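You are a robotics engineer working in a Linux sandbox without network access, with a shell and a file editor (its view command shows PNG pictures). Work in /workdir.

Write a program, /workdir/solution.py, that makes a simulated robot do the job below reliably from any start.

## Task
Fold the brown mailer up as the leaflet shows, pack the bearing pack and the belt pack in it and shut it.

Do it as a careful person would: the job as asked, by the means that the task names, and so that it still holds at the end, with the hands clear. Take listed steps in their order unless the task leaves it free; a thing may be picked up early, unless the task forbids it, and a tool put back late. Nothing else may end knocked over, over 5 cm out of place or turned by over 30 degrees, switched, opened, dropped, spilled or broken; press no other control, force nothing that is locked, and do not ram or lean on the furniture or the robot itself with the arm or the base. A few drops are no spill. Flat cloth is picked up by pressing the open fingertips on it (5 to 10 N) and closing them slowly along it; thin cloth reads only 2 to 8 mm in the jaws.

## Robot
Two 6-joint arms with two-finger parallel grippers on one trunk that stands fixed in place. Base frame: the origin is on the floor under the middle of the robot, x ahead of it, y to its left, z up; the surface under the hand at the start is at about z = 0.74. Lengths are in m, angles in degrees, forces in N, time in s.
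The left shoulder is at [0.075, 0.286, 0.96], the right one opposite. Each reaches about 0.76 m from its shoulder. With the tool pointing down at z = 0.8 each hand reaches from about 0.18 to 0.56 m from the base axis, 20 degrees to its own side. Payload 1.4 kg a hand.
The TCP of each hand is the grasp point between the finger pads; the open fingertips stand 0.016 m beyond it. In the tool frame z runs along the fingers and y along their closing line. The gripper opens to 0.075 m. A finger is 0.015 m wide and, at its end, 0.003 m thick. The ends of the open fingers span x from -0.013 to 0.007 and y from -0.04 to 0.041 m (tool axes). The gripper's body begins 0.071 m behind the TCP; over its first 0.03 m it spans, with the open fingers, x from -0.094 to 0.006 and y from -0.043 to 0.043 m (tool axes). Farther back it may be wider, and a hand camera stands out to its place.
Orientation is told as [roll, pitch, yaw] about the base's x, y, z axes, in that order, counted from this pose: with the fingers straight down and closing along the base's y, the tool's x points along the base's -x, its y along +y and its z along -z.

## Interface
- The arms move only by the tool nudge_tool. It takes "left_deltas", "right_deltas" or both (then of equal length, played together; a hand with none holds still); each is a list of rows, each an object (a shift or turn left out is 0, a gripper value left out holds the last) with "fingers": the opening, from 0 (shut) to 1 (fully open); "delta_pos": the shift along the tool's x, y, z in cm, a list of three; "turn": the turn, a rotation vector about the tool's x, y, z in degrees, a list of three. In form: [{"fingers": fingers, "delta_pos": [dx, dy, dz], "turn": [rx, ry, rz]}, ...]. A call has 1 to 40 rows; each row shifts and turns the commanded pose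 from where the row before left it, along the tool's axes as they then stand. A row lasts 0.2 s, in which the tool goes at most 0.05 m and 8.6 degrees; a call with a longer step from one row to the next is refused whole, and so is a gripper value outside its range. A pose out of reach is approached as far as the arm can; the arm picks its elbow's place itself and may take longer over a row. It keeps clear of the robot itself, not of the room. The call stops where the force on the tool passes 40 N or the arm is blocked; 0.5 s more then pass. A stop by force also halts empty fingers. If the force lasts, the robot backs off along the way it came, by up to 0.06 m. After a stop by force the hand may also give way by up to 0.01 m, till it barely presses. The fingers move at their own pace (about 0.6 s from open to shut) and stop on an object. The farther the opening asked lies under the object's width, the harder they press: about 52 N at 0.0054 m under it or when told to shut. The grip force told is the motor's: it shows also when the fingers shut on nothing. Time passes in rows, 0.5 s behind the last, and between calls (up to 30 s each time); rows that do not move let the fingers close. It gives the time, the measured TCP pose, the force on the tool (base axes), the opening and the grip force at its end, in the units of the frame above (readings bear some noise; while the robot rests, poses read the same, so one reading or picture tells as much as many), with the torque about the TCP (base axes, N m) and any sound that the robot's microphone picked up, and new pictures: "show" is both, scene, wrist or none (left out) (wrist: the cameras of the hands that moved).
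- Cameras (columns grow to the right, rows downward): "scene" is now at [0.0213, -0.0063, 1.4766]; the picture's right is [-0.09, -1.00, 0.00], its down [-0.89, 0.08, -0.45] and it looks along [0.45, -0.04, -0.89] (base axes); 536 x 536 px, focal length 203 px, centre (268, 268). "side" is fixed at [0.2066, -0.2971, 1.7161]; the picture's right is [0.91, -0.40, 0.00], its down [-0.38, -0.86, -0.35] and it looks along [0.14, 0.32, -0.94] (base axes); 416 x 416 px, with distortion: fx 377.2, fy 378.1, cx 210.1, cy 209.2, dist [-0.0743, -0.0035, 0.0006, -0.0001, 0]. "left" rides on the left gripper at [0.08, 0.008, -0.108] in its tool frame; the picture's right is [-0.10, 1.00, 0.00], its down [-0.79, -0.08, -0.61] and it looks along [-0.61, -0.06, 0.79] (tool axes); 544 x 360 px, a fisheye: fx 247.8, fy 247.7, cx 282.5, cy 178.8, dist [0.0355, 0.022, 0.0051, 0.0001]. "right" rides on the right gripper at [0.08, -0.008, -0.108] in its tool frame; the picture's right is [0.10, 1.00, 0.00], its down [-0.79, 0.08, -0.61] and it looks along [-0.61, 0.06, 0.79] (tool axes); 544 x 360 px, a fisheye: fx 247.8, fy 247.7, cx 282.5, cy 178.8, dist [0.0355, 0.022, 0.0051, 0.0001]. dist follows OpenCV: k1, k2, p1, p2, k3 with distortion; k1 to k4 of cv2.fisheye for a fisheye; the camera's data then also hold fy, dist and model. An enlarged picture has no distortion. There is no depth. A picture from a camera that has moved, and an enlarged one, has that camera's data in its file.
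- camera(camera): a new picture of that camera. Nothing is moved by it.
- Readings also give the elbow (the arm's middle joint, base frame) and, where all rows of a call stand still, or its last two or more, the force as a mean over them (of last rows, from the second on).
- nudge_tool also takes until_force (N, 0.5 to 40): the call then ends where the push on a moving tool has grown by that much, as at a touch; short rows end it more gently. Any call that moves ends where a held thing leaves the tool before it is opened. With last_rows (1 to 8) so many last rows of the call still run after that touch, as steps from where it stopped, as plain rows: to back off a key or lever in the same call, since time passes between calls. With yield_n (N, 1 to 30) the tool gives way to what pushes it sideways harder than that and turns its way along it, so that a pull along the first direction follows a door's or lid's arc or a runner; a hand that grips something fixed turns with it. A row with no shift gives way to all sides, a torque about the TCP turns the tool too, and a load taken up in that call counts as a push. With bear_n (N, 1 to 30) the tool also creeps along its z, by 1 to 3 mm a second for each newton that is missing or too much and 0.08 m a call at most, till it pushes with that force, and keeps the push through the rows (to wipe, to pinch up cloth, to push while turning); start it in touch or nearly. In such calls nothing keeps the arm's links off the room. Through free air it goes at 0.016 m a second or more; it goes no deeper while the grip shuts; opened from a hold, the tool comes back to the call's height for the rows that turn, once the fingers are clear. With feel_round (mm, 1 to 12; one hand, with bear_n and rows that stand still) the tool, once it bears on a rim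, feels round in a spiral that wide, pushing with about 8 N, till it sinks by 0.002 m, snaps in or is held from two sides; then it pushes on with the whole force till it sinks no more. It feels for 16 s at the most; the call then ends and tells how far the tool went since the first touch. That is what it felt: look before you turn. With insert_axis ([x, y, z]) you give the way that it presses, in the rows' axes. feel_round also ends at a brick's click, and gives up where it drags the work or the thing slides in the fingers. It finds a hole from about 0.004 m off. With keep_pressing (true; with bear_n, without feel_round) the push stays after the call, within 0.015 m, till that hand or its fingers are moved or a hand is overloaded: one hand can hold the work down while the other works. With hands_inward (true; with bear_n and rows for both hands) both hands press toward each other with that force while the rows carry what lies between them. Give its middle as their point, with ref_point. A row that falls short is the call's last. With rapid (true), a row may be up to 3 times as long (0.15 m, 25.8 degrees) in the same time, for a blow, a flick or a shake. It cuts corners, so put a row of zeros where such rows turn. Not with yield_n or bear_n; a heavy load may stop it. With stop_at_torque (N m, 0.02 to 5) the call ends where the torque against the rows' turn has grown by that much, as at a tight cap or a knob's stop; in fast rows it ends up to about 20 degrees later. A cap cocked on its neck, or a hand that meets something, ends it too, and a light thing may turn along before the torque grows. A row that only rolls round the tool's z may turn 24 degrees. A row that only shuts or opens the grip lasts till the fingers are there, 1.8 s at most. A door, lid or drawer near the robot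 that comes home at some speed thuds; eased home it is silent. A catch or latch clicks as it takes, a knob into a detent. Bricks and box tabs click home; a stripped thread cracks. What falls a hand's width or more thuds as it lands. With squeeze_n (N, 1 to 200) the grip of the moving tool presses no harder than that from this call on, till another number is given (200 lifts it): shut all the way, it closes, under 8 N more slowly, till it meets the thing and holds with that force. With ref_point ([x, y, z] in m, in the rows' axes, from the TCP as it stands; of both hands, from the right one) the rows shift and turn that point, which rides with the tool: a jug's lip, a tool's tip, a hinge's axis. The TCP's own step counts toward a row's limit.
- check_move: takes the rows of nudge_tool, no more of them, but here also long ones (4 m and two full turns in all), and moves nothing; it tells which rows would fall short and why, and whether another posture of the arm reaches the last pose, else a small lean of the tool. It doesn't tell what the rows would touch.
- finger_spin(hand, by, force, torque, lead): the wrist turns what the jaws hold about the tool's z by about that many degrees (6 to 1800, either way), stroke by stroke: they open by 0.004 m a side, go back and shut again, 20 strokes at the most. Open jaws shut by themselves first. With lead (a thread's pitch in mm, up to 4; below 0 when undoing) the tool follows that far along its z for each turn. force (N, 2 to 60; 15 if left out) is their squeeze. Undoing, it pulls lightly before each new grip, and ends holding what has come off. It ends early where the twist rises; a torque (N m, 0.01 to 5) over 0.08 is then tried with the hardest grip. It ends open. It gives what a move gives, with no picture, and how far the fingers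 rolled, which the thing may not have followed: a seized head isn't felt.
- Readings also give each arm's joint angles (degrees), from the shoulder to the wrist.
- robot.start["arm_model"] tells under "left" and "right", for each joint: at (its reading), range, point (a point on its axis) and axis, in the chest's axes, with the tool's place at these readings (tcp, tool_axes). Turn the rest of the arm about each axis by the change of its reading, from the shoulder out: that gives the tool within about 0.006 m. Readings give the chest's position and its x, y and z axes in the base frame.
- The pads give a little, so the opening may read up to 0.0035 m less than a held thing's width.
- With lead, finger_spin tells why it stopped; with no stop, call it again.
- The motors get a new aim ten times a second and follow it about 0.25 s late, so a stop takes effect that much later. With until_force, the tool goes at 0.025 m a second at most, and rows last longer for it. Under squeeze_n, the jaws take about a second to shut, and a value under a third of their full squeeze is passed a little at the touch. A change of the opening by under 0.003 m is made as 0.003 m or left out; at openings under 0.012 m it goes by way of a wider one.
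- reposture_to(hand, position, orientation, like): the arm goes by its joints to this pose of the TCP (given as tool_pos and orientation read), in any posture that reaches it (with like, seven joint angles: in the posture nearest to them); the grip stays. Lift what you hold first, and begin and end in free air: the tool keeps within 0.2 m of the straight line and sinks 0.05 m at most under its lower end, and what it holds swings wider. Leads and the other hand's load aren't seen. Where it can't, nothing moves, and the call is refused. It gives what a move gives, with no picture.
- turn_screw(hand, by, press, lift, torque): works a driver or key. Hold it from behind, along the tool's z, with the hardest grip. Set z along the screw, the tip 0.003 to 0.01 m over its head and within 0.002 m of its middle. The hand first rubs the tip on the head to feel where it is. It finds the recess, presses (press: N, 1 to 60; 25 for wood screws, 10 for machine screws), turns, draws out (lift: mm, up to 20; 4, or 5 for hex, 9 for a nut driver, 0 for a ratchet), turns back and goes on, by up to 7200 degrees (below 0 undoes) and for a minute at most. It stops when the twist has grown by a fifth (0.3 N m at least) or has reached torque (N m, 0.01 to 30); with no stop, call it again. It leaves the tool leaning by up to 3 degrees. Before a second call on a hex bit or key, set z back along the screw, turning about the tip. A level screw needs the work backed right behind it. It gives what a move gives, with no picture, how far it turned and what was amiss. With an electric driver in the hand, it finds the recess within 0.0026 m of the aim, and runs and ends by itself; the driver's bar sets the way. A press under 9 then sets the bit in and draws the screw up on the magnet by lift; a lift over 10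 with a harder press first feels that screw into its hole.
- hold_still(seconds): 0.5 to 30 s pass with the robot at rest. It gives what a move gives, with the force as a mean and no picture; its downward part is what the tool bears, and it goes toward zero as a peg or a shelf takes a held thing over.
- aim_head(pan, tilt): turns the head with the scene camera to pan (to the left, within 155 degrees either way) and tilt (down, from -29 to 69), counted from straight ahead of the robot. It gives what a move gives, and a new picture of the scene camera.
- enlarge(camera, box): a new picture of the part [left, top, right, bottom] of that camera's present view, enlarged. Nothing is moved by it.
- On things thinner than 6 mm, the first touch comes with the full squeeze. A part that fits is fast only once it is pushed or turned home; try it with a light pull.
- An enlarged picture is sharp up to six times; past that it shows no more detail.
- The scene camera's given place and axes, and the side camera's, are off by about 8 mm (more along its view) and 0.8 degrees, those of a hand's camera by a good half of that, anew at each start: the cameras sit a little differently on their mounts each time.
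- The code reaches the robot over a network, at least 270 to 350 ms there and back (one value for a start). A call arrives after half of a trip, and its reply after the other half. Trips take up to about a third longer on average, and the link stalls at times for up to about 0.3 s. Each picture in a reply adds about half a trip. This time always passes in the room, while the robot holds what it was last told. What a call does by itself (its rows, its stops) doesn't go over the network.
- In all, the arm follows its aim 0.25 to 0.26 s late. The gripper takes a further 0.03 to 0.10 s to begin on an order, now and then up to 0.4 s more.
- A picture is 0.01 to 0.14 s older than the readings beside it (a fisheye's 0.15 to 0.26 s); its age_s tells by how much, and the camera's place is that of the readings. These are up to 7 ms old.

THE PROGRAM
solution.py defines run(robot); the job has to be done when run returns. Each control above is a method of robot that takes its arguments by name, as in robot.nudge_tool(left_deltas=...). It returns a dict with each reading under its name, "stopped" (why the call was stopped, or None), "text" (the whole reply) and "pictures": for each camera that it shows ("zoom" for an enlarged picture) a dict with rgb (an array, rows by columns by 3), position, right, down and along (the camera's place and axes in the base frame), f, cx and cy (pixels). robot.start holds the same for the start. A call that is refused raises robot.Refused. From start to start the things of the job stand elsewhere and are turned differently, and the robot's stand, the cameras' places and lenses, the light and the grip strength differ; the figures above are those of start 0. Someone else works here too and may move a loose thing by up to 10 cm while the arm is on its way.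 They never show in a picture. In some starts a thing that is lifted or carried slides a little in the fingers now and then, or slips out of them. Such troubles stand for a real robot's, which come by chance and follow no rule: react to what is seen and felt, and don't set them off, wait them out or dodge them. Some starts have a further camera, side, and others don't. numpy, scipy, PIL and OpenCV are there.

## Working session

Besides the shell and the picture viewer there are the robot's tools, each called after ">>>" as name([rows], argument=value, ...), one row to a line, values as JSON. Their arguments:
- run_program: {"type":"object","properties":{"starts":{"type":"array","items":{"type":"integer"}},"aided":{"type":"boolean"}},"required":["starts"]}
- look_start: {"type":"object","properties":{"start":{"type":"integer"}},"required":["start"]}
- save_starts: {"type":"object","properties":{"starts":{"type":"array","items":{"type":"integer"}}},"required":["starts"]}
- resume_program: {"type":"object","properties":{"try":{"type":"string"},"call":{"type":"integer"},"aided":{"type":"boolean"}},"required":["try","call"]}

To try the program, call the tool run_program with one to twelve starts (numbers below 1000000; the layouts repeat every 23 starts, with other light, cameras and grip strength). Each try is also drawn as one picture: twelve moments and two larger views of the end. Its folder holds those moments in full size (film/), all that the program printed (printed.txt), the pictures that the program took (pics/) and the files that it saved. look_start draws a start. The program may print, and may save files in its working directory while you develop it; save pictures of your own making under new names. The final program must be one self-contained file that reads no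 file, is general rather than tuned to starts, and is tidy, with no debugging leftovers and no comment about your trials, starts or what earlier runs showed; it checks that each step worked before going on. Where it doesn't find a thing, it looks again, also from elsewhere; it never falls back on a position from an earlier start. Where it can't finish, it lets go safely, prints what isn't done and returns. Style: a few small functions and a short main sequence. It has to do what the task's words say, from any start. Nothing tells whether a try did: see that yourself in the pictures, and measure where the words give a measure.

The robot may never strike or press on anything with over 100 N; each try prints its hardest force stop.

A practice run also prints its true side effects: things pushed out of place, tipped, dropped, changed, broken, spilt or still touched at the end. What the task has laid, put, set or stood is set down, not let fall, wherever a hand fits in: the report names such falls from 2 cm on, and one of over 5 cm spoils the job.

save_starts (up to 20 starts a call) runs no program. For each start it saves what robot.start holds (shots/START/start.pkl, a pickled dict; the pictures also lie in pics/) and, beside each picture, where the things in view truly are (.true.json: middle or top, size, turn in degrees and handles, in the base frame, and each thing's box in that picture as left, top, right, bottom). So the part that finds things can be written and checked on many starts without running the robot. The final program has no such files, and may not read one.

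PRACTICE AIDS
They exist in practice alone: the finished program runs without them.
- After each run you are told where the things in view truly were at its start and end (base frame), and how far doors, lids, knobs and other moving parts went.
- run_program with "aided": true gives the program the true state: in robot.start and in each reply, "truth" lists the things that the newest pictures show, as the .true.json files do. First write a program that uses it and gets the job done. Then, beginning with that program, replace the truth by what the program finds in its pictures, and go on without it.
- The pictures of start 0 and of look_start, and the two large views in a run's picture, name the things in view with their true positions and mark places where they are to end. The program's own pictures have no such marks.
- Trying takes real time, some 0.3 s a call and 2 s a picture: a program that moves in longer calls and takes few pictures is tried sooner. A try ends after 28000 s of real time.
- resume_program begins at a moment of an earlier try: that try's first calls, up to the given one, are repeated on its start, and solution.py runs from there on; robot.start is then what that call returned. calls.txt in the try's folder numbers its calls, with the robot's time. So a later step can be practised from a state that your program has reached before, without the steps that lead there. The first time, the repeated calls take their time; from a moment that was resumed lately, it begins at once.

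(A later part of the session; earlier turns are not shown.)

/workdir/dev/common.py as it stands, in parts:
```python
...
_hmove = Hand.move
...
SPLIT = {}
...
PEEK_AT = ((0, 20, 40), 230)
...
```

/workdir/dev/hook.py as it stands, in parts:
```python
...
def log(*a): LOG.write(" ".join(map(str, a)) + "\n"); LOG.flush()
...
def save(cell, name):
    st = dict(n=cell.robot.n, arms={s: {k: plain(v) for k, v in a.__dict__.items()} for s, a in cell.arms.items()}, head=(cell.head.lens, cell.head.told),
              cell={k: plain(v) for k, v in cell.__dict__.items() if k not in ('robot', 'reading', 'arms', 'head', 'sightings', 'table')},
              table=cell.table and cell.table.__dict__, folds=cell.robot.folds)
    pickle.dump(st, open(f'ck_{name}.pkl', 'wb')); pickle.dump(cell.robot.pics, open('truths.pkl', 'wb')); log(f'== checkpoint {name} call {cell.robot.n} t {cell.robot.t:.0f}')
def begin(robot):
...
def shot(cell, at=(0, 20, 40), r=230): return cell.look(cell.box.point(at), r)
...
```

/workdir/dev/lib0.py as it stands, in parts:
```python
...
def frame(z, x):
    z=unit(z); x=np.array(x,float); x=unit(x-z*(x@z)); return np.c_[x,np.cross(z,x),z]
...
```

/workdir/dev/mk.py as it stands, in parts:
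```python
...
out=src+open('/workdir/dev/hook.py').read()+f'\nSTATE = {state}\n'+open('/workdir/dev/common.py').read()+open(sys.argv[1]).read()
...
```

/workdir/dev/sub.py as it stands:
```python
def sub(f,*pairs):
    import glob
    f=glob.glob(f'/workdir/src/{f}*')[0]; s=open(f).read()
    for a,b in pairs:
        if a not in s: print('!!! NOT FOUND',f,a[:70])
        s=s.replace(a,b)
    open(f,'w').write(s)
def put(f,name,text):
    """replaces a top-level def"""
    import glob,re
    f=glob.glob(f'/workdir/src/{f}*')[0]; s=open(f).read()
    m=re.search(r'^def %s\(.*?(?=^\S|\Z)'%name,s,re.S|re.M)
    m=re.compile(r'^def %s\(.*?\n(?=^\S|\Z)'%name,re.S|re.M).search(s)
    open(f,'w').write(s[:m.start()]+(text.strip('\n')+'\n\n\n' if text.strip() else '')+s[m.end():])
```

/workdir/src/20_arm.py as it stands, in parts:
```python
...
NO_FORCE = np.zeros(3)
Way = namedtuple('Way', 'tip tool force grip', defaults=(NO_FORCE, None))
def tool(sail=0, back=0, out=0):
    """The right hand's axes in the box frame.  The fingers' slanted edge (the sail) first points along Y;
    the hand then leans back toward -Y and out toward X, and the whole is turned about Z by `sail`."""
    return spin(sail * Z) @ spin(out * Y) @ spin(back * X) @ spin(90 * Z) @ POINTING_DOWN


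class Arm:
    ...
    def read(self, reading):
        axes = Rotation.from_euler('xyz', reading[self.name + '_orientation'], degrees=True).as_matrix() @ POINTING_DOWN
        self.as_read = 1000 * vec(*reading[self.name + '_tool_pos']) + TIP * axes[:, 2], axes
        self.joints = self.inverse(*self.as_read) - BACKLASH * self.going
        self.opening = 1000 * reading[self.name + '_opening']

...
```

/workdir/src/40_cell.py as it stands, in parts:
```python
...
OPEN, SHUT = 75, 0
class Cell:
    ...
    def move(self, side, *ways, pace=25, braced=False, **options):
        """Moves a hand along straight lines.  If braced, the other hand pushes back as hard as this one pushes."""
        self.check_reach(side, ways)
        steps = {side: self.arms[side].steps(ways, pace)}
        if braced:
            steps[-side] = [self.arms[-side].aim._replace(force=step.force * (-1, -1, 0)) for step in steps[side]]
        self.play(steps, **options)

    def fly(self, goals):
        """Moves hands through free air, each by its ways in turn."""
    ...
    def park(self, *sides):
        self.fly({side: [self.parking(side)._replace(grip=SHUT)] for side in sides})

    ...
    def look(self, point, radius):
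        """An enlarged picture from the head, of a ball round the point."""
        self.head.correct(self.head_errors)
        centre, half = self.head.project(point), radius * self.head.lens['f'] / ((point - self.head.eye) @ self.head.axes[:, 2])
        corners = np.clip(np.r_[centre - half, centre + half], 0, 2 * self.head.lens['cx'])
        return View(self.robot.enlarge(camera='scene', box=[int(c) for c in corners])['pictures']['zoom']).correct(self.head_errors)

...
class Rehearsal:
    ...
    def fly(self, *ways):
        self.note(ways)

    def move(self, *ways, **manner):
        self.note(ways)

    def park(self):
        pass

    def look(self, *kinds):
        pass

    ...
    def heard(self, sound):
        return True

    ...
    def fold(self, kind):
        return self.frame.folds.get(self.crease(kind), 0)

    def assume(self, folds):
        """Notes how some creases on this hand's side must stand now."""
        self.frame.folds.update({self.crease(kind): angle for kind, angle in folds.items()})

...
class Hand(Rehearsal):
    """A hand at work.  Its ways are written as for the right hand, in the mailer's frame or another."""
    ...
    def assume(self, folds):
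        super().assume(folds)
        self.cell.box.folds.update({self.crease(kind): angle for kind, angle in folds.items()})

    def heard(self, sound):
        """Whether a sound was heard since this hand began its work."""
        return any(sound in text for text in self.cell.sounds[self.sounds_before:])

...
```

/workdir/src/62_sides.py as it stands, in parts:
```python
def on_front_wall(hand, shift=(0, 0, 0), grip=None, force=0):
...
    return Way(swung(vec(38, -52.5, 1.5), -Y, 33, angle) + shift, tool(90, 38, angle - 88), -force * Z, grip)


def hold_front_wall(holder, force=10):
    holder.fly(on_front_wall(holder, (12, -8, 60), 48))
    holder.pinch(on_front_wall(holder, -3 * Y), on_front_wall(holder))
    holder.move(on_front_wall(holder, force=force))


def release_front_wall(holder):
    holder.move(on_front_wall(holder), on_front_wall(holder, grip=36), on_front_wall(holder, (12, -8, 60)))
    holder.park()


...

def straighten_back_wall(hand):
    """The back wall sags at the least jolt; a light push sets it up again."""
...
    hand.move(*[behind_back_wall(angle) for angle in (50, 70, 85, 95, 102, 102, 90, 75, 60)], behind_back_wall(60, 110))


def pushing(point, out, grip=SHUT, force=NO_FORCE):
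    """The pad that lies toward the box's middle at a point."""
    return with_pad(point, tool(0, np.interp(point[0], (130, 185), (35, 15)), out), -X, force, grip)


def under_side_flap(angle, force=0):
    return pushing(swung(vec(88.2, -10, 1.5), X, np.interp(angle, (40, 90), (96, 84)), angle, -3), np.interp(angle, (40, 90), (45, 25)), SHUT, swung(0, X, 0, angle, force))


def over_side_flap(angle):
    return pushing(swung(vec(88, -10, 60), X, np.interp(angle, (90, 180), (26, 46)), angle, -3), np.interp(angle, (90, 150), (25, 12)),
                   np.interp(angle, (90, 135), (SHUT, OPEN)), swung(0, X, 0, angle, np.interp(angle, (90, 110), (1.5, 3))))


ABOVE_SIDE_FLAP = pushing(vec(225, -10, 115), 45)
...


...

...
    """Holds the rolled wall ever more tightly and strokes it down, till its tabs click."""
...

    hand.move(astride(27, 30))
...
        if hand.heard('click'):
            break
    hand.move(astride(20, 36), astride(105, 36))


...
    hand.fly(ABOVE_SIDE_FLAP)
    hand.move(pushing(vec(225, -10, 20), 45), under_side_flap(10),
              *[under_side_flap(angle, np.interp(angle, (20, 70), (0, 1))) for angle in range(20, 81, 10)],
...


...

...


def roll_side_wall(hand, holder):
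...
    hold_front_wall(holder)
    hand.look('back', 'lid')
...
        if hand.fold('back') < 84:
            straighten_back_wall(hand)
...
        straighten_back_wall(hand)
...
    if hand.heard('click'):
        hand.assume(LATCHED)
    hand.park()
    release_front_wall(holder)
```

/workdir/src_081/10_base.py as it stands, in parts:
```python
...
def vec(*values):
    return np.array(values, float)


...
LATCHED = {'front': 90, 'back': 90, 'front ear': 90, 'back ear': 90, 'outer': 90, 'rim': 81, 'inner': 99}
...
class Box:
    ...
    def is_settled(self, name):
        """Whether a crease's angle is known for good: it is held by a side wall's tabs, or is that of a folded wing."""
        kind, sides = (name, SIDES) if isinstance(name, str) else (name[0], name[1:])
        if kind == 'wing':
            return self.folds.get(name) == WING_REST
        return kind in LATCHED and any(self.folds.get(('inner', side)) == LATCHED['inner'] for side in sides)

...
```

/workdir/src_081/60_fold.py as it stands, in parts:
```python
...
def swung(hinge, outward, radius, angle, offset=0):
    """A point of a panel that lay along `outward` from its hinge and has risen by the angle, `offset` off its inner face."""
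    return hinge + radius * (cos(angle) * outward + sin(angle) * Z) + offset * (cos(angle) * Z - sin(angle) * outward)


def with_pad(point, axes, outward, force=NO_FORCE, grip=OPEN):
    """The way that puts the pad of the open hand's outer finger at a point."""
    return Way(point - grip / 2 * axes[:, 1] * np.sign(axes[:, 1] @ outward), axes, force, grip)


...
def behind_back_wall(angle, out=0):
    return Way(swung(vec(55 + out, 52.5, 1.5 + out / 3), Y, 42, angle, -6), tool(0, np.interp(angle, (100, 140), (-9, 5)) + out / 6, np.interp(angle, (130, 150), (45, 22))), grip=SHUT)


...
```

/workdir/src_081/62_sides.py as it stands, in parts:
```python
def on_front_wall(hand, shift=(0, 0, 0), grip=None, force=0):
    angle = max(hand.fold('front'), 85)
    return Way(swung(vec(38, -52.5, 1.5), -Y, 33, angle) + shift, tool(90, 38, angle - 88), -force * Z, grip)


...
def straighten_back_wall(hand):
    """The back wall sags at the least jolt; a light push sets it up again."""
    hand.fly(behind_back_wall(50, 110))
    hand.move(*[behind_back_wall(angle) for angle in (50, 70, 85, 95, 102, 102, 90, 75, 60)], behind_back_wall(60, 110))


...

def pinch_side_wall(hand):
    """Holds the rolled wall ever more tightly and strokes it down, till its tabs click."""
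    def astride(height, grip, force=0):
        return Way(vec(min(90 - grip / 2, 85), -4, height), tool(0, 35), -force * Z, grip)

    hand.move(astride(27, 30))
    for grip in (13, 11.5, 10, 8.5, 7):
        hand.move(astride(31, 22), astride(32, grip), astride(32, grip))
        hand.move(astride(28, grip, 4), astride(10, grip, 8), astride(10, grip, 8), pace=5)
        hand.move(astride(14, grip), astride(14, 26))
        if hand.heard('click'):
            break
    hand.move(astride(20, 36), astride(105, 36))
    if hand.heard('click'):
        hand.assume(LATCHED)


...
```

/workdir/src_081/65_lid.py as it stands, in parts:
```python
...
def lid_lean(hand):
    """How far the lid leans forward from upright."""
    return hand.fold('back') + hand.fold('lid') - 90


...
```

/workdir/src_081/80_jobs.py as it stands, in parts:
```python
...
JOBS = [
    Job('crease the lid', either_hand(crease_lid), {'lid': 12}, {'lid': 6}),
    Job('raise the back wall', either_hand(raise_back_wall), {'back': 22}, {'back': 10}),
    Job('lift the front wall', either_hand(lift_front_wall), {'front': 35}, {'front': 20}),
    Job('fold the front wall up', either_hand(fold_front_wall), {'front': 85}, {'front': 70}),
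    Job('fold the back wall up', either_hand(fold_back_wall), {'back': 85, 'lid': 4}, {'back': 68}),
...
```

```bash
cd /workdir; cut -c1-170 $(ls -d runs/* | tail -1)/log.txt | tail -n +9
```

```text
225 681s r aim [ 73. -10.  28.] err [-4.7 -2.2  3.6] F [ 4. -4.  3.] o 38.9 
225 681s l aim [-39. -51.  34.] err [-5.  -2.2 -1.4] F [-1. -3.  1.] o 2.5 g 56
226 682s r aim [75. -8. 27.] err [-1.7 -2.5  3.4] F [ 5. -4.  3.] o 29.0 
227 684s r aim [80. -8. 16.] err [-1.4  3.   8.3] F [ 4. -7.  6.] o 19.5 
228 685s r aim [85. -8. 16.] err [-3.4  4.5  9. ] F [-5.  4.  3.] o 8.8 g 25
229 688s r aim [85. -8. 16.] err [-1.6 -1.2  2.8] F [-3.  0. 19.] o 8.8 g 24
230 690s r aim [80. -8. 16.] err [ -1.5 -11.8  -8.1] F [ 4. -3. -0.] o 20.2 
  [231] TRUE [0.379, 0.049, 0.742] 5.0 tilt 0 back=83 backER=89 frontER=89 innerR=101 outerR=89 rimR=69
232 692s r aim [80. -8. 20.] err [  0.1 -10.5  -9. ] F [ 1.  1. -6.] o 20.2 
233 693s r aim [85. -8. 20.] err [ 2.4 -7.6 -9.1] F [-7.  6. -0.] o 8.5 g 37
234 696s r aim [85. -8. 20.] err [  1.7 -18.1 -16.5] F [-5.  3. 15.] o 8.5 g 36
235 698s r aim [80. -8. 20.] err [  0.9 -14.1 -10.4] F [ 3. -2. -1.] o 19.7 
  [236] TRUE [0.377, 0.048, 0.742] 5.0 tilt 0 back=83 innerR=109
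237 700s r aim [80. -8. 20.] err [  0.9 -12.6  -9.2] F [ 2. -1.  0.] o 19.7 
238 701s r aim [85. -8. 20.] err [ 2.  -7.4 -6.9] F [-6.  5. -2.] o 8.8 g 25
FAILED the right hand cannot reach its work
```

```bash
cd /workdir && cat > /tmp/e.py <<'E'
exec(open('/workdir/dev/sub.py').read())
put('62','pinch_side_wall','''
def pinch_side_wall(hand, grips):
    """Holds the rolled wall ever more tightly and strokes it down, till its tabs click."""
    def astride(height, grip, force=NO_FORCE):
        return Way(vec(min(90 - grip / 2, 85), -6, height), tool(0, 33), force, grip)

    hand.move(astride(27, 30))
    for grip in grips:
        hand.move(astride(31, 22), astride(32, 22), astride(32, grip), astride(32, grip, X))
        hand.move(astride(28, grip, vec(1.5, 0, -3)), astride(12, grip, vec(1.5, 0, -6)), astride(12, grip, vec(1.5, 0, -6)), pace=5)
        hand.move(astride(12, 15, -3 * Z), astride(12, 15), astride(14, 26))
        if hand.heard('click'):
            break
    hand.move(astride(20, 36), astride(105, 36))
''')
put('62','roll_side_wall','''
def roll_flat_flap(hand):
    hand.fly(ABOVE_SIDE_FLAP)
    hand.move(pushing(vec(225, -10, 20), 45), under_side_flap(10),
              *[under_side_flap(angle, np.interp(angle, (20, 70), (0, 1))) for angle in range(20, 81, 10)],
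              *[over_side_flap(angle) for angle in range(90, 196, 7)], *DOWN_THE_INNER_WALL, braced=True)


def roll_curled_flap(hand):
    """A flap that has sprung back: one finger raises the outer wall, till the other gets on the inner wall."""
    def behind(angle, radius=47, out=45, grip=OPEN, force=0):
        return with_pad(swung(vec(88.2, -10, 1.5), X, radius, angle, -2), tool(0, 30, out), X, swung(0, X, 0, angle, force), grip)

    start = max(hand.fold('outer') - 20, 8)
    hand.fly(ABOVE_SIDE_FLAP._replace(grip=OPEN))
    hand.move(behind(start, 90), behind(start), *[behind(angle, force=(angle - start) / 40) for angle in np.linspace(start + 10, 90, 7)],
              behind(90, 47, 40, 54, 2), behind(90, 40, 20, 50, 2), *DOWN_THE_INNER_WALL, braced=True)


def roll_side_wall(hand, holder):
    """Leads the side flap up and over the ears, and pinches it together.  The tabs cannot go home while the back wall leans out."""
    hold_front_wall(holder)
    hand.look('back', 'lid')
    if hand.fold('outer') < 75:
        if hand.fold('back') < 84:
            straighten_back_wall(hand)
        (roll_flat_flap if hand.fold('inner') < 25 else roll_curled_flap)(hand)
        pinch_side_wall(hand, (11.5, 9.5))
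    if not hand.heard('click'):
        straighten_back_wall(hand)
    if not hand.heard('click'):
        hand.fly(pushing(vec(72, -6, 105), 0, 36))
        pinch_side_wall(hand, (11.5, 9.5, 7))
    if hand.heard('click'):
        hand.assume(LATCHED)
    hand.park()
    release_front_wall(holder)
''')
sub('62',("ABOVE_SIDE_FLAP = pushing(vec(225, -10, 115), 45)\n","ABOVE_SIDE_FLAP = pushing(vec(225, -10, 115), 45)\nDOWN_THE_INNER_WALL = pushing(vec(45, -10, 44), 10, 58, -2 * Z), pushing(vec(48, -10, 38), 8, 48, -Z), pushing(vec(54, -10, 30), 5, 39)\n"),
 ("angle = max(hand.fold('front'), 85)","angle = max(hand.fold('front'), 88)"),
 ("    hand.fly(behind_back_wall(50, 110))\n","    hand.fly(ABOVE_SIDE_FLAP, behind_back_wall(50, 110))\n"))
E
python3 /tmp/e.py; cat > dev/a.py <<'E'
def hmove(self, *ways, **kw):
    import sys
    _hmove(self, *ways, **kw); name = sys._getframe(1).f_code.co_name
    if name == 'pinch_side_wall' and len(ways) == 2 or name == 'straighten_back_wall': shot(self.cell, (60, 0, 40), 120)
Hand.move = hmove
def run(robot):
    cell = begin(robot)
    try: log(fold(cell, JOBS[8:])); save(cell, 'end')
    except Failed as e: log('FAILED', e)
E
python3 dev/mk.py dev/a.py 081_start4 j7 | tail -3
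```

```text
resume 081_start4 call 217
dry run: worst margin 5 ('right', array([55., 84., 30.])) lowest body [37, 'right', array([183., -10.,  15.])]
```

```bash
cd /workdir && cat > /tmp/e.py <<'E'
exec(open('/workdir/dev/sub.py').read())
sub('62',("hand.fly(pushing(vec(72, -6, 105), 0, 36))","hand.fly(ABOVE_SIDE_FLAP, pushing(vec(54, -6, 105), 0, 36))"))
E
python3 /tmp/e.py; python3 dev/mk.py dev/a.py 081_start4 j7 | tail -3
```

```text
resume 081_start4 call 217
dry run: worst margin 5 ('right', array([55., 84., 30.])) lowest body [37, 'right', array([183., -10.,  15.])]
```

>>> resume_program(try="081_start4", call=217, aided=true)

```text
start 4: the program ran to its end; ended at 745 s after 38 calls; force stops 0; side effects: none; picture: runs/085_start4/film.png
truly, at the start (base frame, m): brown mailer middle [0.427, -0.028, 0.741], turned -148.0 degrees; bearing pack middle [0.457, 0.254, 0.748], turned 90.0 degrees; brown mailer inside top [0.43, -0.032, 0.743], turned -148.0 degrees; belt pack middle [0.4, -0.311, 0.748], turned -91.0 degrees; silicone sock middle [0.273, 0.498, 0.75], turned -90.0 degrees; brown mailer right back ear middle [0.379, -0.154, 0.741], turned to 0.0 degrees (shut 90.0, open 0.0); brown mailer right lid wing middle [0.431, -0.218, 0.741], turned to 0.0 degrees (shut 90.0, open 0.0); brown mailer right inner wall middle [0.274, -0.125, 0.741], turned to 0.0 degrees (shut 90.0, open 0.0); brown mailer right wall top middle [0.301, -0.108, 0.741], turned to 0.0 degrees (shut 90.0, open 0.0); brown mailer right outer wall middle [0.328, -0.091, 0.741], turned to -0.0 degrees (shut 90.0, open 0.0); brown mailer back wall middle [0.471, -0.097, 0.741], turned to -0.0 degrees (shut 90.0, open 0.0); brown mailer lid middle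 [0.514, -0.165, 0.741], turned to -0.0 degrees (shut 90.0, open 0.0); scrap tray middle [0.513, 0.368, 0.751], turned -90.0 degrees; brown mailer right front ear middle [0.293, -0.018, 0.741], turned to -0.0 degrees (shut 90.0, open 0.0); brown mailer tuck flap middle [0.554, -0.229, 0.741], turned to -0.0 degrees (shut 90.0, open 0.0); brown mailer front wall middle [0.384, 0.04, 0.741], turned to 0.0 degrees (shut 90.0, open 0.0)
truly, at the end (base frame, m): brown mailer middle [0.389, 0.059, 0.741], turned -83.0 degrees; bearing pack middle [0.327, 0.409, 0.748], turned -123.0 degrees; brown mailer inside top [0.393, 0.06, 0.743], turned -83.0 degrees; belt pack middle [0.281, -0.362, 0.748], turned -86.0 degrees; brown mailer left inner wall middle [0.367, 0.24, 0.743], turned to 0.0 degrees (shut 90.0, open 0.0); brown mailer left lid wing middle [0.424, 0.163, 0.85], turned to -0.0 degrees (shut 90.0, open 0.0); brown mailer left front ear middle [0.344, 0.142, 0.773], turned to 82.9 degrees (shut 90.0, open 0.0); brown mailer left wall top middle [0.371, 0.208, 0.742], turned to -0.1 degrees (shut 90.0, open 0.0); brown mailer left outer wall middle [0.375, 0.176, 0.742], turned to 0.7 degrees (shut 90.0, open 0.0); silicone sock middle [0.273, 0.498, 0.75], turned -90.0 degrees; brown mailer left back ear middle [0.41, 0.152, 0.77], turned to 77.9 degrees (shut 90.0, open 0.0); brown mailer tuck flap middle [0.424, 0.064, 0.925], turned to 0.7 degrees (shut 90.0, open 0.0); brown mailer front wall middle [0.332, 0.052, 0.77], turned to 79.9 degrees (shut 90.0, open 0.0); brown mailer lid middle [0.437, 0.065, 0.85], turned to 12.9 degrees (shut 90.0, open 0.0); brown mailer right wall top middle [0.405, -0.064, 0.79], turned to 44.8 degrees (shut 90.0, open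 0.0); brown mailer right inner wall middle [0.402, -0.038, 0.804], turned to 62.3 degrees (shut 90.0, open 0.0)
truly, parts that move: brown mailer right back ear turns from 90 (shut) to 0 (open) degrees: 0 at the start, 0 to 130.3 on the way, 83.6 at the end; brown mailer right lid wing turns from 90 (shut) to 0 (open) degrees: 0 at the start, 0 to 0 on the way, -0 at the end; brown mailer right inner wall turns from 90 (shut) to 0 (open) degrees: 0 at the start, 0 to 109.8 on the way, 62.3 at the end; brown mailer right wall top turns from 90 (shut) to 0 (open) degrees: 0 at the start, 0 to 84.5 on the way, 44.8 at the end; brown mailer right outer wall turns from 90 (shut) to 0 (open) degrees: -0 at the start, -0 to 90 on the way, 51 at the end; brown mailer back wall turns from 90 (shut) to 0 (open) degrees: -0 at the start, -0 to 87.4 on the way, 86.5 at the end; brown mailer lid turns from 90 (shut) to 0 (open) degrees: -0 at the start, -0 to 17.4 on the way, 12.9 at the end; brown mailer right front ear turns from 90 (shut) to 0 (open) degrees: -0 at the start, -0 to 89.5 on the way, 84.1 at the end
```

```bash
cd /workdir; cut -c1-170 $(ls -d runs/* | tail -1)/log.txt
```

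```text
-- roll a side wall in roll_side_wall 1 10
== checkpoint pre8 call 217 t 0
218 655s l aim [-50. -62.  94.] err [-1.1 -0.4 -1.7] F [-2.  0.  3.] o 47.5 
219 658s l aim [-38. -54.  34.] err [-5.2 -1.3 -1.1] F [-2. -3.  2.] o 2.5 g 56
220 660s l aim [-38. -54.  34.] err [-7.1 -4.2 -4. ] F [ 1. -1. 14.] o 2.5 g 56
  [221] TRUE [0.377, 0.052, 0.742] 6.0 tilt 0 back=71 front=90 lid=16 backEL=78 backER=78 frontEL=83 frontER=84 outerR=31
  seen [370.   50.7 744.7] 5.7 lid=16 back=72
222 664s r aim [165.  84.  66.] err [ 2.3 -1.3 -3.3] F [-1. -8.  1.] o 0.0 
223 671s r aim [165.  79.  72.] err [ 1.4 -0.8 -3.3] F [ 0.  9. -3.] o 0.0 
  [224] TRUE back=87 innerR=1 outerR=23 rimR=1
225 673s r aim [225. -10. 115.] err [-1.4 -3.1 -1.1] F [ 2.  6. -2.] o 0.0 
226 682s r aim [ 73. -10.  28.] err [-4.7 -2.6  3.5] F [ 5. -6.  3.] o 38.9 
226 682s l aim [-39. -49.  34.] err [-4.3 -1.3 -1.5] F [-0. -2.  1.] o 2.5 g 56
227 683s r aim [75. -6. 27.] err [-1.7 -3.7  2.7] F [ 5. -5.  3.] o 29.0 
228 686s r aim [84. -6. 32.] err [-1.1  0.2 -0.7] F [-7.  4. -3.] o 11.5 
229 688s r aim [84. -6. 12.] err [-1.1 -3.6 -2.1] F [-4.  1.  8.] o 11.9 g 3
230 689s r aim [77. -6. 14.] err [ 1.1 -2.3  0.4] F [ 5. -3.  2.] o 25.9 
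231 692s r aim [85. -6. 32.] err [ 5.  -5.2 -5.7] F [-6.  3. -3.] o 8.7 g 49
232 694s r aim [85. -6. 12.] err [ 0.5 -7.   4.4] F [-3. -2. 16.] o 8.5 g 48
233 696s r aim [77. -6. 14.] err [-0.2 -1.6  1.8] F [ 4. -3.  2.] o 25.6 
234 698s r aim [ 72.  -6. 105.] err [ 1.3 -1.6 -0.1] F [ 0.  1. -3.] o 35.6 
  [235] TRUE [0.38, 0.049, 0.742] 5.0 tilt 0 front=89 backER=80 frontER=86 innerR=64 outerR=51 rimR=45
236 702s r aim [165.  84.  66.] err [ 4.  -3.1 -6.8] F [-0. -9.  1.] o 0.0 
237 708s r aim [165.  79.  72.] err [ 2.1 -1.1 -2.7] F [ 1.  8. -3.] o 0.0 
  [238] TRUE [0.379, 0.049, 0.742] 5.0 tilt 0 back=87 backER=83 outerR=49
239 712s r aim [ 72.  -6. 105.] err [25.7 -2.5 -6.7] F [ 8. -0. -3.] o 35.6 
240 714s r aim [75. -6. 27.] err [-5.9 14.9 33. ] F [ 3. -8. 20.] o 29.5 
241 716s r aim [84. -6. 32.] err [-9.6 17.1 31.2] F [-3. -2. 13.] o 11.8 
242 718s r aim [84. -6. 12.] err [-8.8 12.6 39.1] F [  1. -11.  33.] o 11.8 
243 720s r aim [77. -6. 14.] err [-13.2  25.1  46.9] F [  8. -10.  19.] o 25.8 
244 722s r aim [85. -6. 32.] err [-6.6 26.6 30.6] F [-5.  3.  8.] o 9.9 
245 724s r aim [85. -6. 12.] err [-7.3 23.2 40.3] F [  3. -10.  30.] o 9.9 
246 726s r aim [77. -6. 14.] err [-8.2 26.6 46.7] F [  8. -10.  22.] o 25.1 
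247 728s r aim [85. -6. 32.] err [-1.8 28.7 30. ] F [-2.  3.  7.] o 7.1 
248 730s r aim [85. -6. 12.] err [-1.3 25.3 39.8] F [ 3. -7. 29.] o 7.1 
249 732s r aim [77. -6. 14.] err [ 4.2 28.1 46.8] F [10. -9. 22.] o 25.1 
250 734s r aim [ 72.  -6. 105.] err [2.8 2.  3.1] F [-1.  2. -3.] o 36.0 
  [251] TRUE [0.39, 0.06, 0.742] 7.0 tilt 0 front=88 lid=13 innerR=62 outerR=51
253 740s l aim [-51. -57.  94.] err [-1.5 -1.  -3.1] F [ 1. -2. -3.] o 35.6 
  [255] TRUE [0.389, 0.059, 0.741] 7.0 tilt 0 front=80
  seen [382.1  58.4 744.7] 7.2 back=87 outerR=51 rimR=40 innerR=70
False
== checkpoint end call 255 t 744
```

```bash
cd /workdir && cat > /tmp/e.py <<'E'
exec(open('/workdir/dev/sub.py').read())
put('62','roll_side_wall','''
def roll_side_wall(hand, holder):
    """Leads the side flap up and over the ears, and pinches it together.  The tabs cannot go home while the back wall
    leans out, which the flap may bring about when it is first rolled; so it may take two goes."""
    hold_front_wall(holder)
    hand.look('back', 'lid')
    hand.fly(ABOVE_SIDE_FLAP)
    if hand.fold('back') != LATCHED['back']:
        straighten_back_wall(hand)
    elif lid_lean(hand) > 4:
        push_lid_back(hand)
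    for go in range(2):
        hand.look('outer', 'rim', 'inner')
        if hand.fold('outer') < 75:
            (roll_flat_flap if hand.fold('inner') + hand.fold('rim') < 50 else roll_curled_flap)(hand)
        elif not hand.heard('click'):
            hand.fly(pushing(vec(54, -6, 105), 0, 36))
        if hand.heard('click') or pinch_side_wall(hand):
            hand.assume(LATCHED)
            break
        hand.fly(ABOVE_SIDE_FLAP)
        straighten_back_wall(hand)
    hand.park()
    release_front_wall(holder)
''')
put('62','roll_side_wall','''
def roll_side_wall(hand, holder):
    """Leads the side flap up and over the ears, and pinches it together.  The tabs cannot go home while the back wall
    leans out, which the flap may bring about when it is first rolled; so it may take a second go."""
    hold_front_wall(holder)
    for _ in range(2):
        hand.fly(ABOVE_SIDE_FLAP)
        hand.look('back', 'lid')
        if not hand.frame.is_settled('back'):
            straighten_back_wall(hand)
        elif lid_lean(hand) > 4:
            push_lid_back(hand)
        if not hand.heard('click'):
            hand.look('outer', 'rim', 'inner')
            (get_astride if hand.fold('outer') > 75 else roll_curled_flap if hand.fold('rim') + hand.fold('inner') > 50 else roll_flat_flap)(hand)
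            pinch_side_wall(hand)
        if hand.heard('click'):
            hand.assume(LATCHED)
            break
        hand.assume(CURLED)
    hand.park()
    release_front_wall(holder)
''')
sub('62',("def pinch_side_wall(hand, grips):","def pinch_side_wall(hand):"),("for grip in grips:","for grip in (12, 10, 8):"),
("def roll_flat_flap(hand):\n    hand.fly(ABOVE_SIDE_FLAP)\n","def get_astride(hand):\n    hand.fly(pushing(vec(54, -6, 105), 0, 36))\n\n\ndef roll_flat_flap(hand):\n"),
("    hand.fly(ABOVE_SIDE_FLAP._replace(grip=OPEN))\n",""),
("DOWN_THE_INNER_WALL = ","CURLED = {'outer': 50, 'rim': 46, 'inner': 62}\nDOWN_THE_INNER_WALL = "))
put('62','straighten_back_wall','''
def straighten_back_wall(hand):
    """The back wall sags at the least jolt; a light push sets it up again."""
    hand.fly(behind_back_wall(50, 110))
    hand.move(*[behind_back_wall(angle) for angle in (50, 70, 85, 95, 102, 102, 90, 75, 60)], behind_back_wall(60, 110), ABOVE_SIDE_FLAP)
    hand.assume({'back': 87})


def push_lid_back(hand):
    """A lid that leans forward has its wing in the side flap's way."""
    hand.move(*[Way(vec(x, y, 122), tool(0, 42, 25), push * Y, SHUT)
                for x, y, push in ((150, 0, 0), (98, 10, 0), (98, 50, 0.6), (98, 78, 0.6), (98, 78, 0.6), (98, 20, 0))], ABOVE_SIDE_FLAP)
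    hand.assume({'lid': 0})
''')
sub('40',("    def look(self, *kinds):\n        pass","    def look(self, *kinds):\n        pass"))
E
python3 /tmp/e.py; grep -n "def heard" -A2 src/40_cell.py | head -4
```

```text
150:    def heard(self, sound):
151-        return True
152-
--
```

```bash
cd /workdir && cat > /tmp/e.py <<'E'
exec(open('/workdir/dev/sub.py').read())
sub('40',("    def heard(self, sound):\n        return True","    def heard(self, sound):\n        return False"))
sub('62',("""        hand.fly(ABOVE_SIDE_FLAP)
        hand.look('back', 'lid')
""","""        hand.fly(ABOVE_SIDE_FLAP)
        hand.look('back', 'lid', *CURLED)
"""),("hand.look('outer', 'rim', 'inner')","hand.look(*CURLED)"))
E
python3 /tmp/e.py; cat > dev/a.py <<'E'
SPLIT['roll_curled_flap'] = 5; PEEK_AT = ((60, 0, 40), 130)
def run(robot):
    cell = begin(robot)
    try: log(fold(cell, JOBS[8:])); save(cell, 'j8')
    except Failed as e: log('FAILED', e)
E
python3 dev/mk.py dev/a.py 081_start4 j7 | tail -5
```

```text
resume 081_start4 call 217
dry run: worst margin 5 ('right', array([55., 84., 30.])) lowest body [37, 'right', array([183., -10.,  15.])]
```

```bash
cd /workdir && ls && wc -l src/*.py && cat dev/a.py && cat dev/f.py && cat dev/common.py && cat dev/hook.py
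```

```text
dev
pics
runs
shots
solution.py
src
src_079
src_081
start0
  181 src/10_base.py
  164 src/20_arm.py
  254 src/30_vision.py
  220 src/40_cell.py
  127 src/45_table.py
  106 src/47_plan.py
   58 src/50_setup.py
  104 src/60_fold.py
  146 src/62_sides.py
  133 src/65_lid.py
  159 src/70_packs.py
   68 src/80_jobs.py
 1720 total
SPLIT['roll_curled_flap'] = 5; PEEK_AT = ((60, 0, 40), 130)
def run(robot):
    cell = begin(robot)
    try: log(fold(cell, JOBS[8:])); save(cell, 'j8')
    except Failed as e: log('FAILED', e)
def run(robot):
    global VERBOSE; VERBOSE = False
    full(begin(robot))
def J(cell, s):
    a = cell.arms[s]; p, ax = a.command
    log('     q-aim', a.joints - a.solve(a.aim), 'told-q', a.inverse(p + TIP * ax[:, 2], ax) - a.joints, 'lag', a.going * a.lag(a.joints))
_best_place = best_place
def best_place(cell, jobs):
    goal, count = _best_place(cell, jobs); log('  goal', goal.origin, f'{wrap(goal.heading):.0f}', count); return goal, count
_drag = drag
def drag(cell, side, path):
    global VERBOSE
    v, VERBOSE = VERBOSE, False; log('  drag', side, np.round(path[0]), np.round(path[-1])); _drag(cell, side, path); VERBOSE = v
_bring = bring_within_reach
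def bring_within_reach(cell, jobs):
    m = _bring(cell, jobs); log('--', jobs[0].name, m.work.__name__, m.side, f'{best_method(cell, jobs[0].methods)[1]:.0f}')
    if jobs[0] in JOBS: save(cell, f'pre{len(JOBS) - len(jobs)}')
    return m
def do(cell, first, last=None):
    for i in range(first, (last or first) + 1):
        ok = JOBS[i].do(cell, JOBS[i:]); save(cell, f'j{i}')
        if not ok and hasattr(cell.robot.r, 'nudge_tool'): raise Failed('not done: ' + JOBS[i].name)
PEEK = set()
_hmove = Hand.move
def hmove(self, *ways, **kw):
    import sys
    name = sys._getframe(1).f_code.co_name; n = SPLIT.get(name, 99)
    for i in range(0, len(ways), n):
        _hmove(self, *ways[i:i + n], **kw)
        if name in PEEK or name in SPLIT: shot(self.cell, *PEEK_AT)
SPLIT = {}
Hand.move = hmove
PEEK_AT = ((0, 20, 40), 230)
def is_packed(cell, name):
    view, pack = cell.look(cell.box.origin, 150), PACKS[name]
    points = cell.box.point([(x, y, CARD + PACK_HEIGHT) for x in range(-76, 77, 2) for y in range(-48, 49, 2)])
    share = 4 * pack.is_its_colour(*view.sample(view.project(points))).sum() / (pack.length * pack.width); log(f'  {name} share {share:.2f}')
    return share > 0.15
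print = lambda *a, **k: log('PRINT', *a)
def full(cell, first=None, last=99):
    import traceback
    try:
        if first is None:
            get_ready(cell); log('  ready', cell.box.origin, f'{cell.box.heading:.0f} edge {cell.table.edge:.0f} inward {np.degrees(np.angle(cell.table.inward)):.0f} end {cell.table.end:.0f}', {k: (v.origin[:2].round(), round(v.heading)) for k, v in cell.packs.items()}, 'sightings', len(cell.sightings)); save(cell, 'cal')
        if first in (None, -1):
            make_room(cell, JOBS); save(cell, 'room'); first = 0
        for i in range(first, min(last + 1, len(JOBS))):
            persist(cell, JOBS[i:]); save(cell, f'j{i}')
        log('ALL DONE', cell.robot.n, f'{cell.robot.t:.0f}s')
    except Exception:
        log('STOPPED', traceback.format_exc()[-900:]); save(cell, 'stop')
    shot(cell, *PEEK_AT)
_pick = pick_up
def pick_up(cell, name, side, lean): log('  pick', name, side, lean, cell.packs[name].origin[:2]); _pick(cell, name, side, lean)
_carry = carry_toward
def carry_toward(cell, goal): log('  carry'); _carry(cell, goal)
# ================================================================ dev harness
import pickle, base64, time
np.set_printoptions(precision=1, suppress=True, linewidth=220)
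LOG = open('log.txt', 'w')
def log(*a): LOG.write(" ".join(map(str, a)) + "\n"); LOG.flush()
SHORT = {'front wall': 'front', 'back wall': 'back', 'tuck flap': 'tuck', 'lid': 'lid'}
for _s, _n in ((1, 'right'), (-1, 'left')):
    SHORT.update({f'{_n} {a}': (b, _s) for a, b in (('front ear', 'front ear'), ('back ear', 'back ear'), ('lid wing', 'wing'), ('outer wall', 'outer'), ('wall top', 'rim'), ('inner wall', 'inner'))})
def nm(k): return k if isinstance(k, str) else k[0].replace(' ear', 'E') + 'RL'[k[1] < 0]
class Spy:
    def __init__(s, robot, n=0): s.r = robot; s.start = robot.start; s.Refused = robot.Refused; s.n = n; s.folds = {}; s.things = {}; s.cell = None; s.t = 0; s.pics = []; s.shown = {}
    def __getattr__(s, k):
        def call(**kw):
            r = getattr(s.r, k)(**kw); s.n += 1; s.t = r.get('t', s.t)
            ex = [l for l in r['text'].split('\n') if re.search('sound|short|heard|click|thud|slip|left the', l)]
            if ex or r['stopped']: log('  !!', s.n, r['stopped'], ex)
            t = r.get('truth')
            if t and r.get('pictures'):
                now = {}
                for e in (t['things'] if isinstance(t, dict) else t):
                    n = e['name'].replace('brown mailer ', ''); s.things[n] = e
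                    if n in SHORT: now[SHORT[n]] = e['now']
                was = dict(s.shown); s.shown.update({k: v for k, v in now.items() if abs(v - was.get(k, 0)) > 0.9}); s.folds.update(now); m = s.things.get('brown mailer')
                if m: log(f'  [{s.n}] TRUE', *(pose if (pose := (m['centre'], m['yaw'] + 90, 'tilt', m['tilt'])) != s.__dict__.get('pose') and not setattr(s, 'pose', pose) else ()), ' '.join(f'{nm(k)}={v:.0f}' for k, v in sorted(now.items(), key=str) if abs(v - was.get(k, 0)) > 0.9 or k in ("back",)))
                s.pics.append((s.n, dict(s.folds), now, copy.deepcopy({k: v for k, v in s.things.items() if k not in SHORT})))
            return r
        return call
_play = Cell.play
def play(self, steps, **kw):
    _play(self, steps, **kw)
    if VERBOSE:
        for side in steps:
            if self.arms[side].aim.tip[2] > 925 and self.arms[side].aim.tip[0] < 230: continue
            a = self.arms[side]; b = self.box or Box((0, 0, 740), 90); t = a.pose()[0]
            log(f'{self.robot.n} {self.robot.t:.0f}s {a.name[0]} aim', b.local(a.aim.tip).round(0), 'err', (t - a.aim.tip) @ b.axes, 'F', (vec(*self.reading[a.name + '_force']) @ b.axes).round(0), f'o {a.opening:.1f}', f'g {self.reading[a.name + "_grasp_force"]:.0f}' * (a.opening > 1 and self.reading[a.name + "_grasp_force"] > 3))
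Cell.play = play
VERBOSE = True
def cheat(cell): cell.box = cell.box.changed(folds={k: v for k, v in cell.robot.folds.items() if abs(v) > 2.5})
def plain(o):
    if isinstance(o, Way): return ('Way', tuple(o))
    if isinstance(o, Box): return ('Box', o.origin, o.heading, o.folds)
    if isinstance(o, dict): return ('dict', {k: plain(v) for k, v in o.items()})
    return ('raw', o)
def unplain(o): return Way(*o[1]) if o[0] == 'Way' else Box(*o[1:]) if o[0] == 'Box' else {k: unplain(v) for k, v in o[1].items()} if o[0] == 'dict' else o[1]
def save(cell, name):
    st = dict(n=cell.robot.n, arms={s: {k: plain(v) for k, v in a.__dict__.items()} for s, a in cell.arms.items()}, head=(cell.head.lens, cell.head.told),
              cell={k: plain(v) for k, v in cell.__dict__.items() if k not in ('robot', 'reading', 'arms', 'head', 'sightings', 'table')},
              table=cell.table and cell.table.__dict__, folds=cell.robot.folds)
    pickle.dump(st, open(f'ck_{name}.pkl', 'wb')); pickle.dump(cell.robot.pics, open('truths.pkl', 'wb')); log(f'== checkpoint {name} call {cell.robot.n} t {cell.robot.t:.0f}')
def begin(robot):
    if STATE is None: return Cell(Spy(robot))
    import zlib
    st = pickle.loads(zlib.decompress(base64.b64decode(STATE))); cell = Cell.__new__(Cell); cell.robot = Spy(robot, st['n']); cell.robot.folds = st['folds']; cell.reading = robot.start; cell.sightings = []; cell.sounds = []
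    cell.arms = {s: Arm(s) for s in SIDES}
    for s in SIDES: cell.arms[s].__dict__.update({k: unplain(v) for k, v in st['arms'][s].items()})
    cell.__dict__.update({k: unplain(v) for k, v in st['cell'].items()})
    cell.box.folds = {k: v for k, v in cell.box.folds.items() if abs(v) > 2.5 or k == 'lid'}; cell.box.heading = wrap(cell.box.heading)
    cell.head = View.__new__(View); cell.head.lens, cell.head.told = st['head']; cell.head.arm = None
    cell.table = None
    if st['table']: cell.table = Table.__new__(Table); cell.table.__dict__.update(st['table'])
    return cell
def shot(cell, at=(0, 20, 40), r=230): return cell.look(cell.box.point(at), r)
_track = Cell.track
def track(self, *names, **kw):
    was = self.box.folds; _track(self, *names, **kw); b = self.box
    log('  seen', b.origin, f'{b.heading:.1f}', ' '.join(f'{nm(k)}={v:.0f}' for k, v in b.folds.items() if k in names or abs(v - was.get(k, 0)) > 4))
Cell.track = track
```

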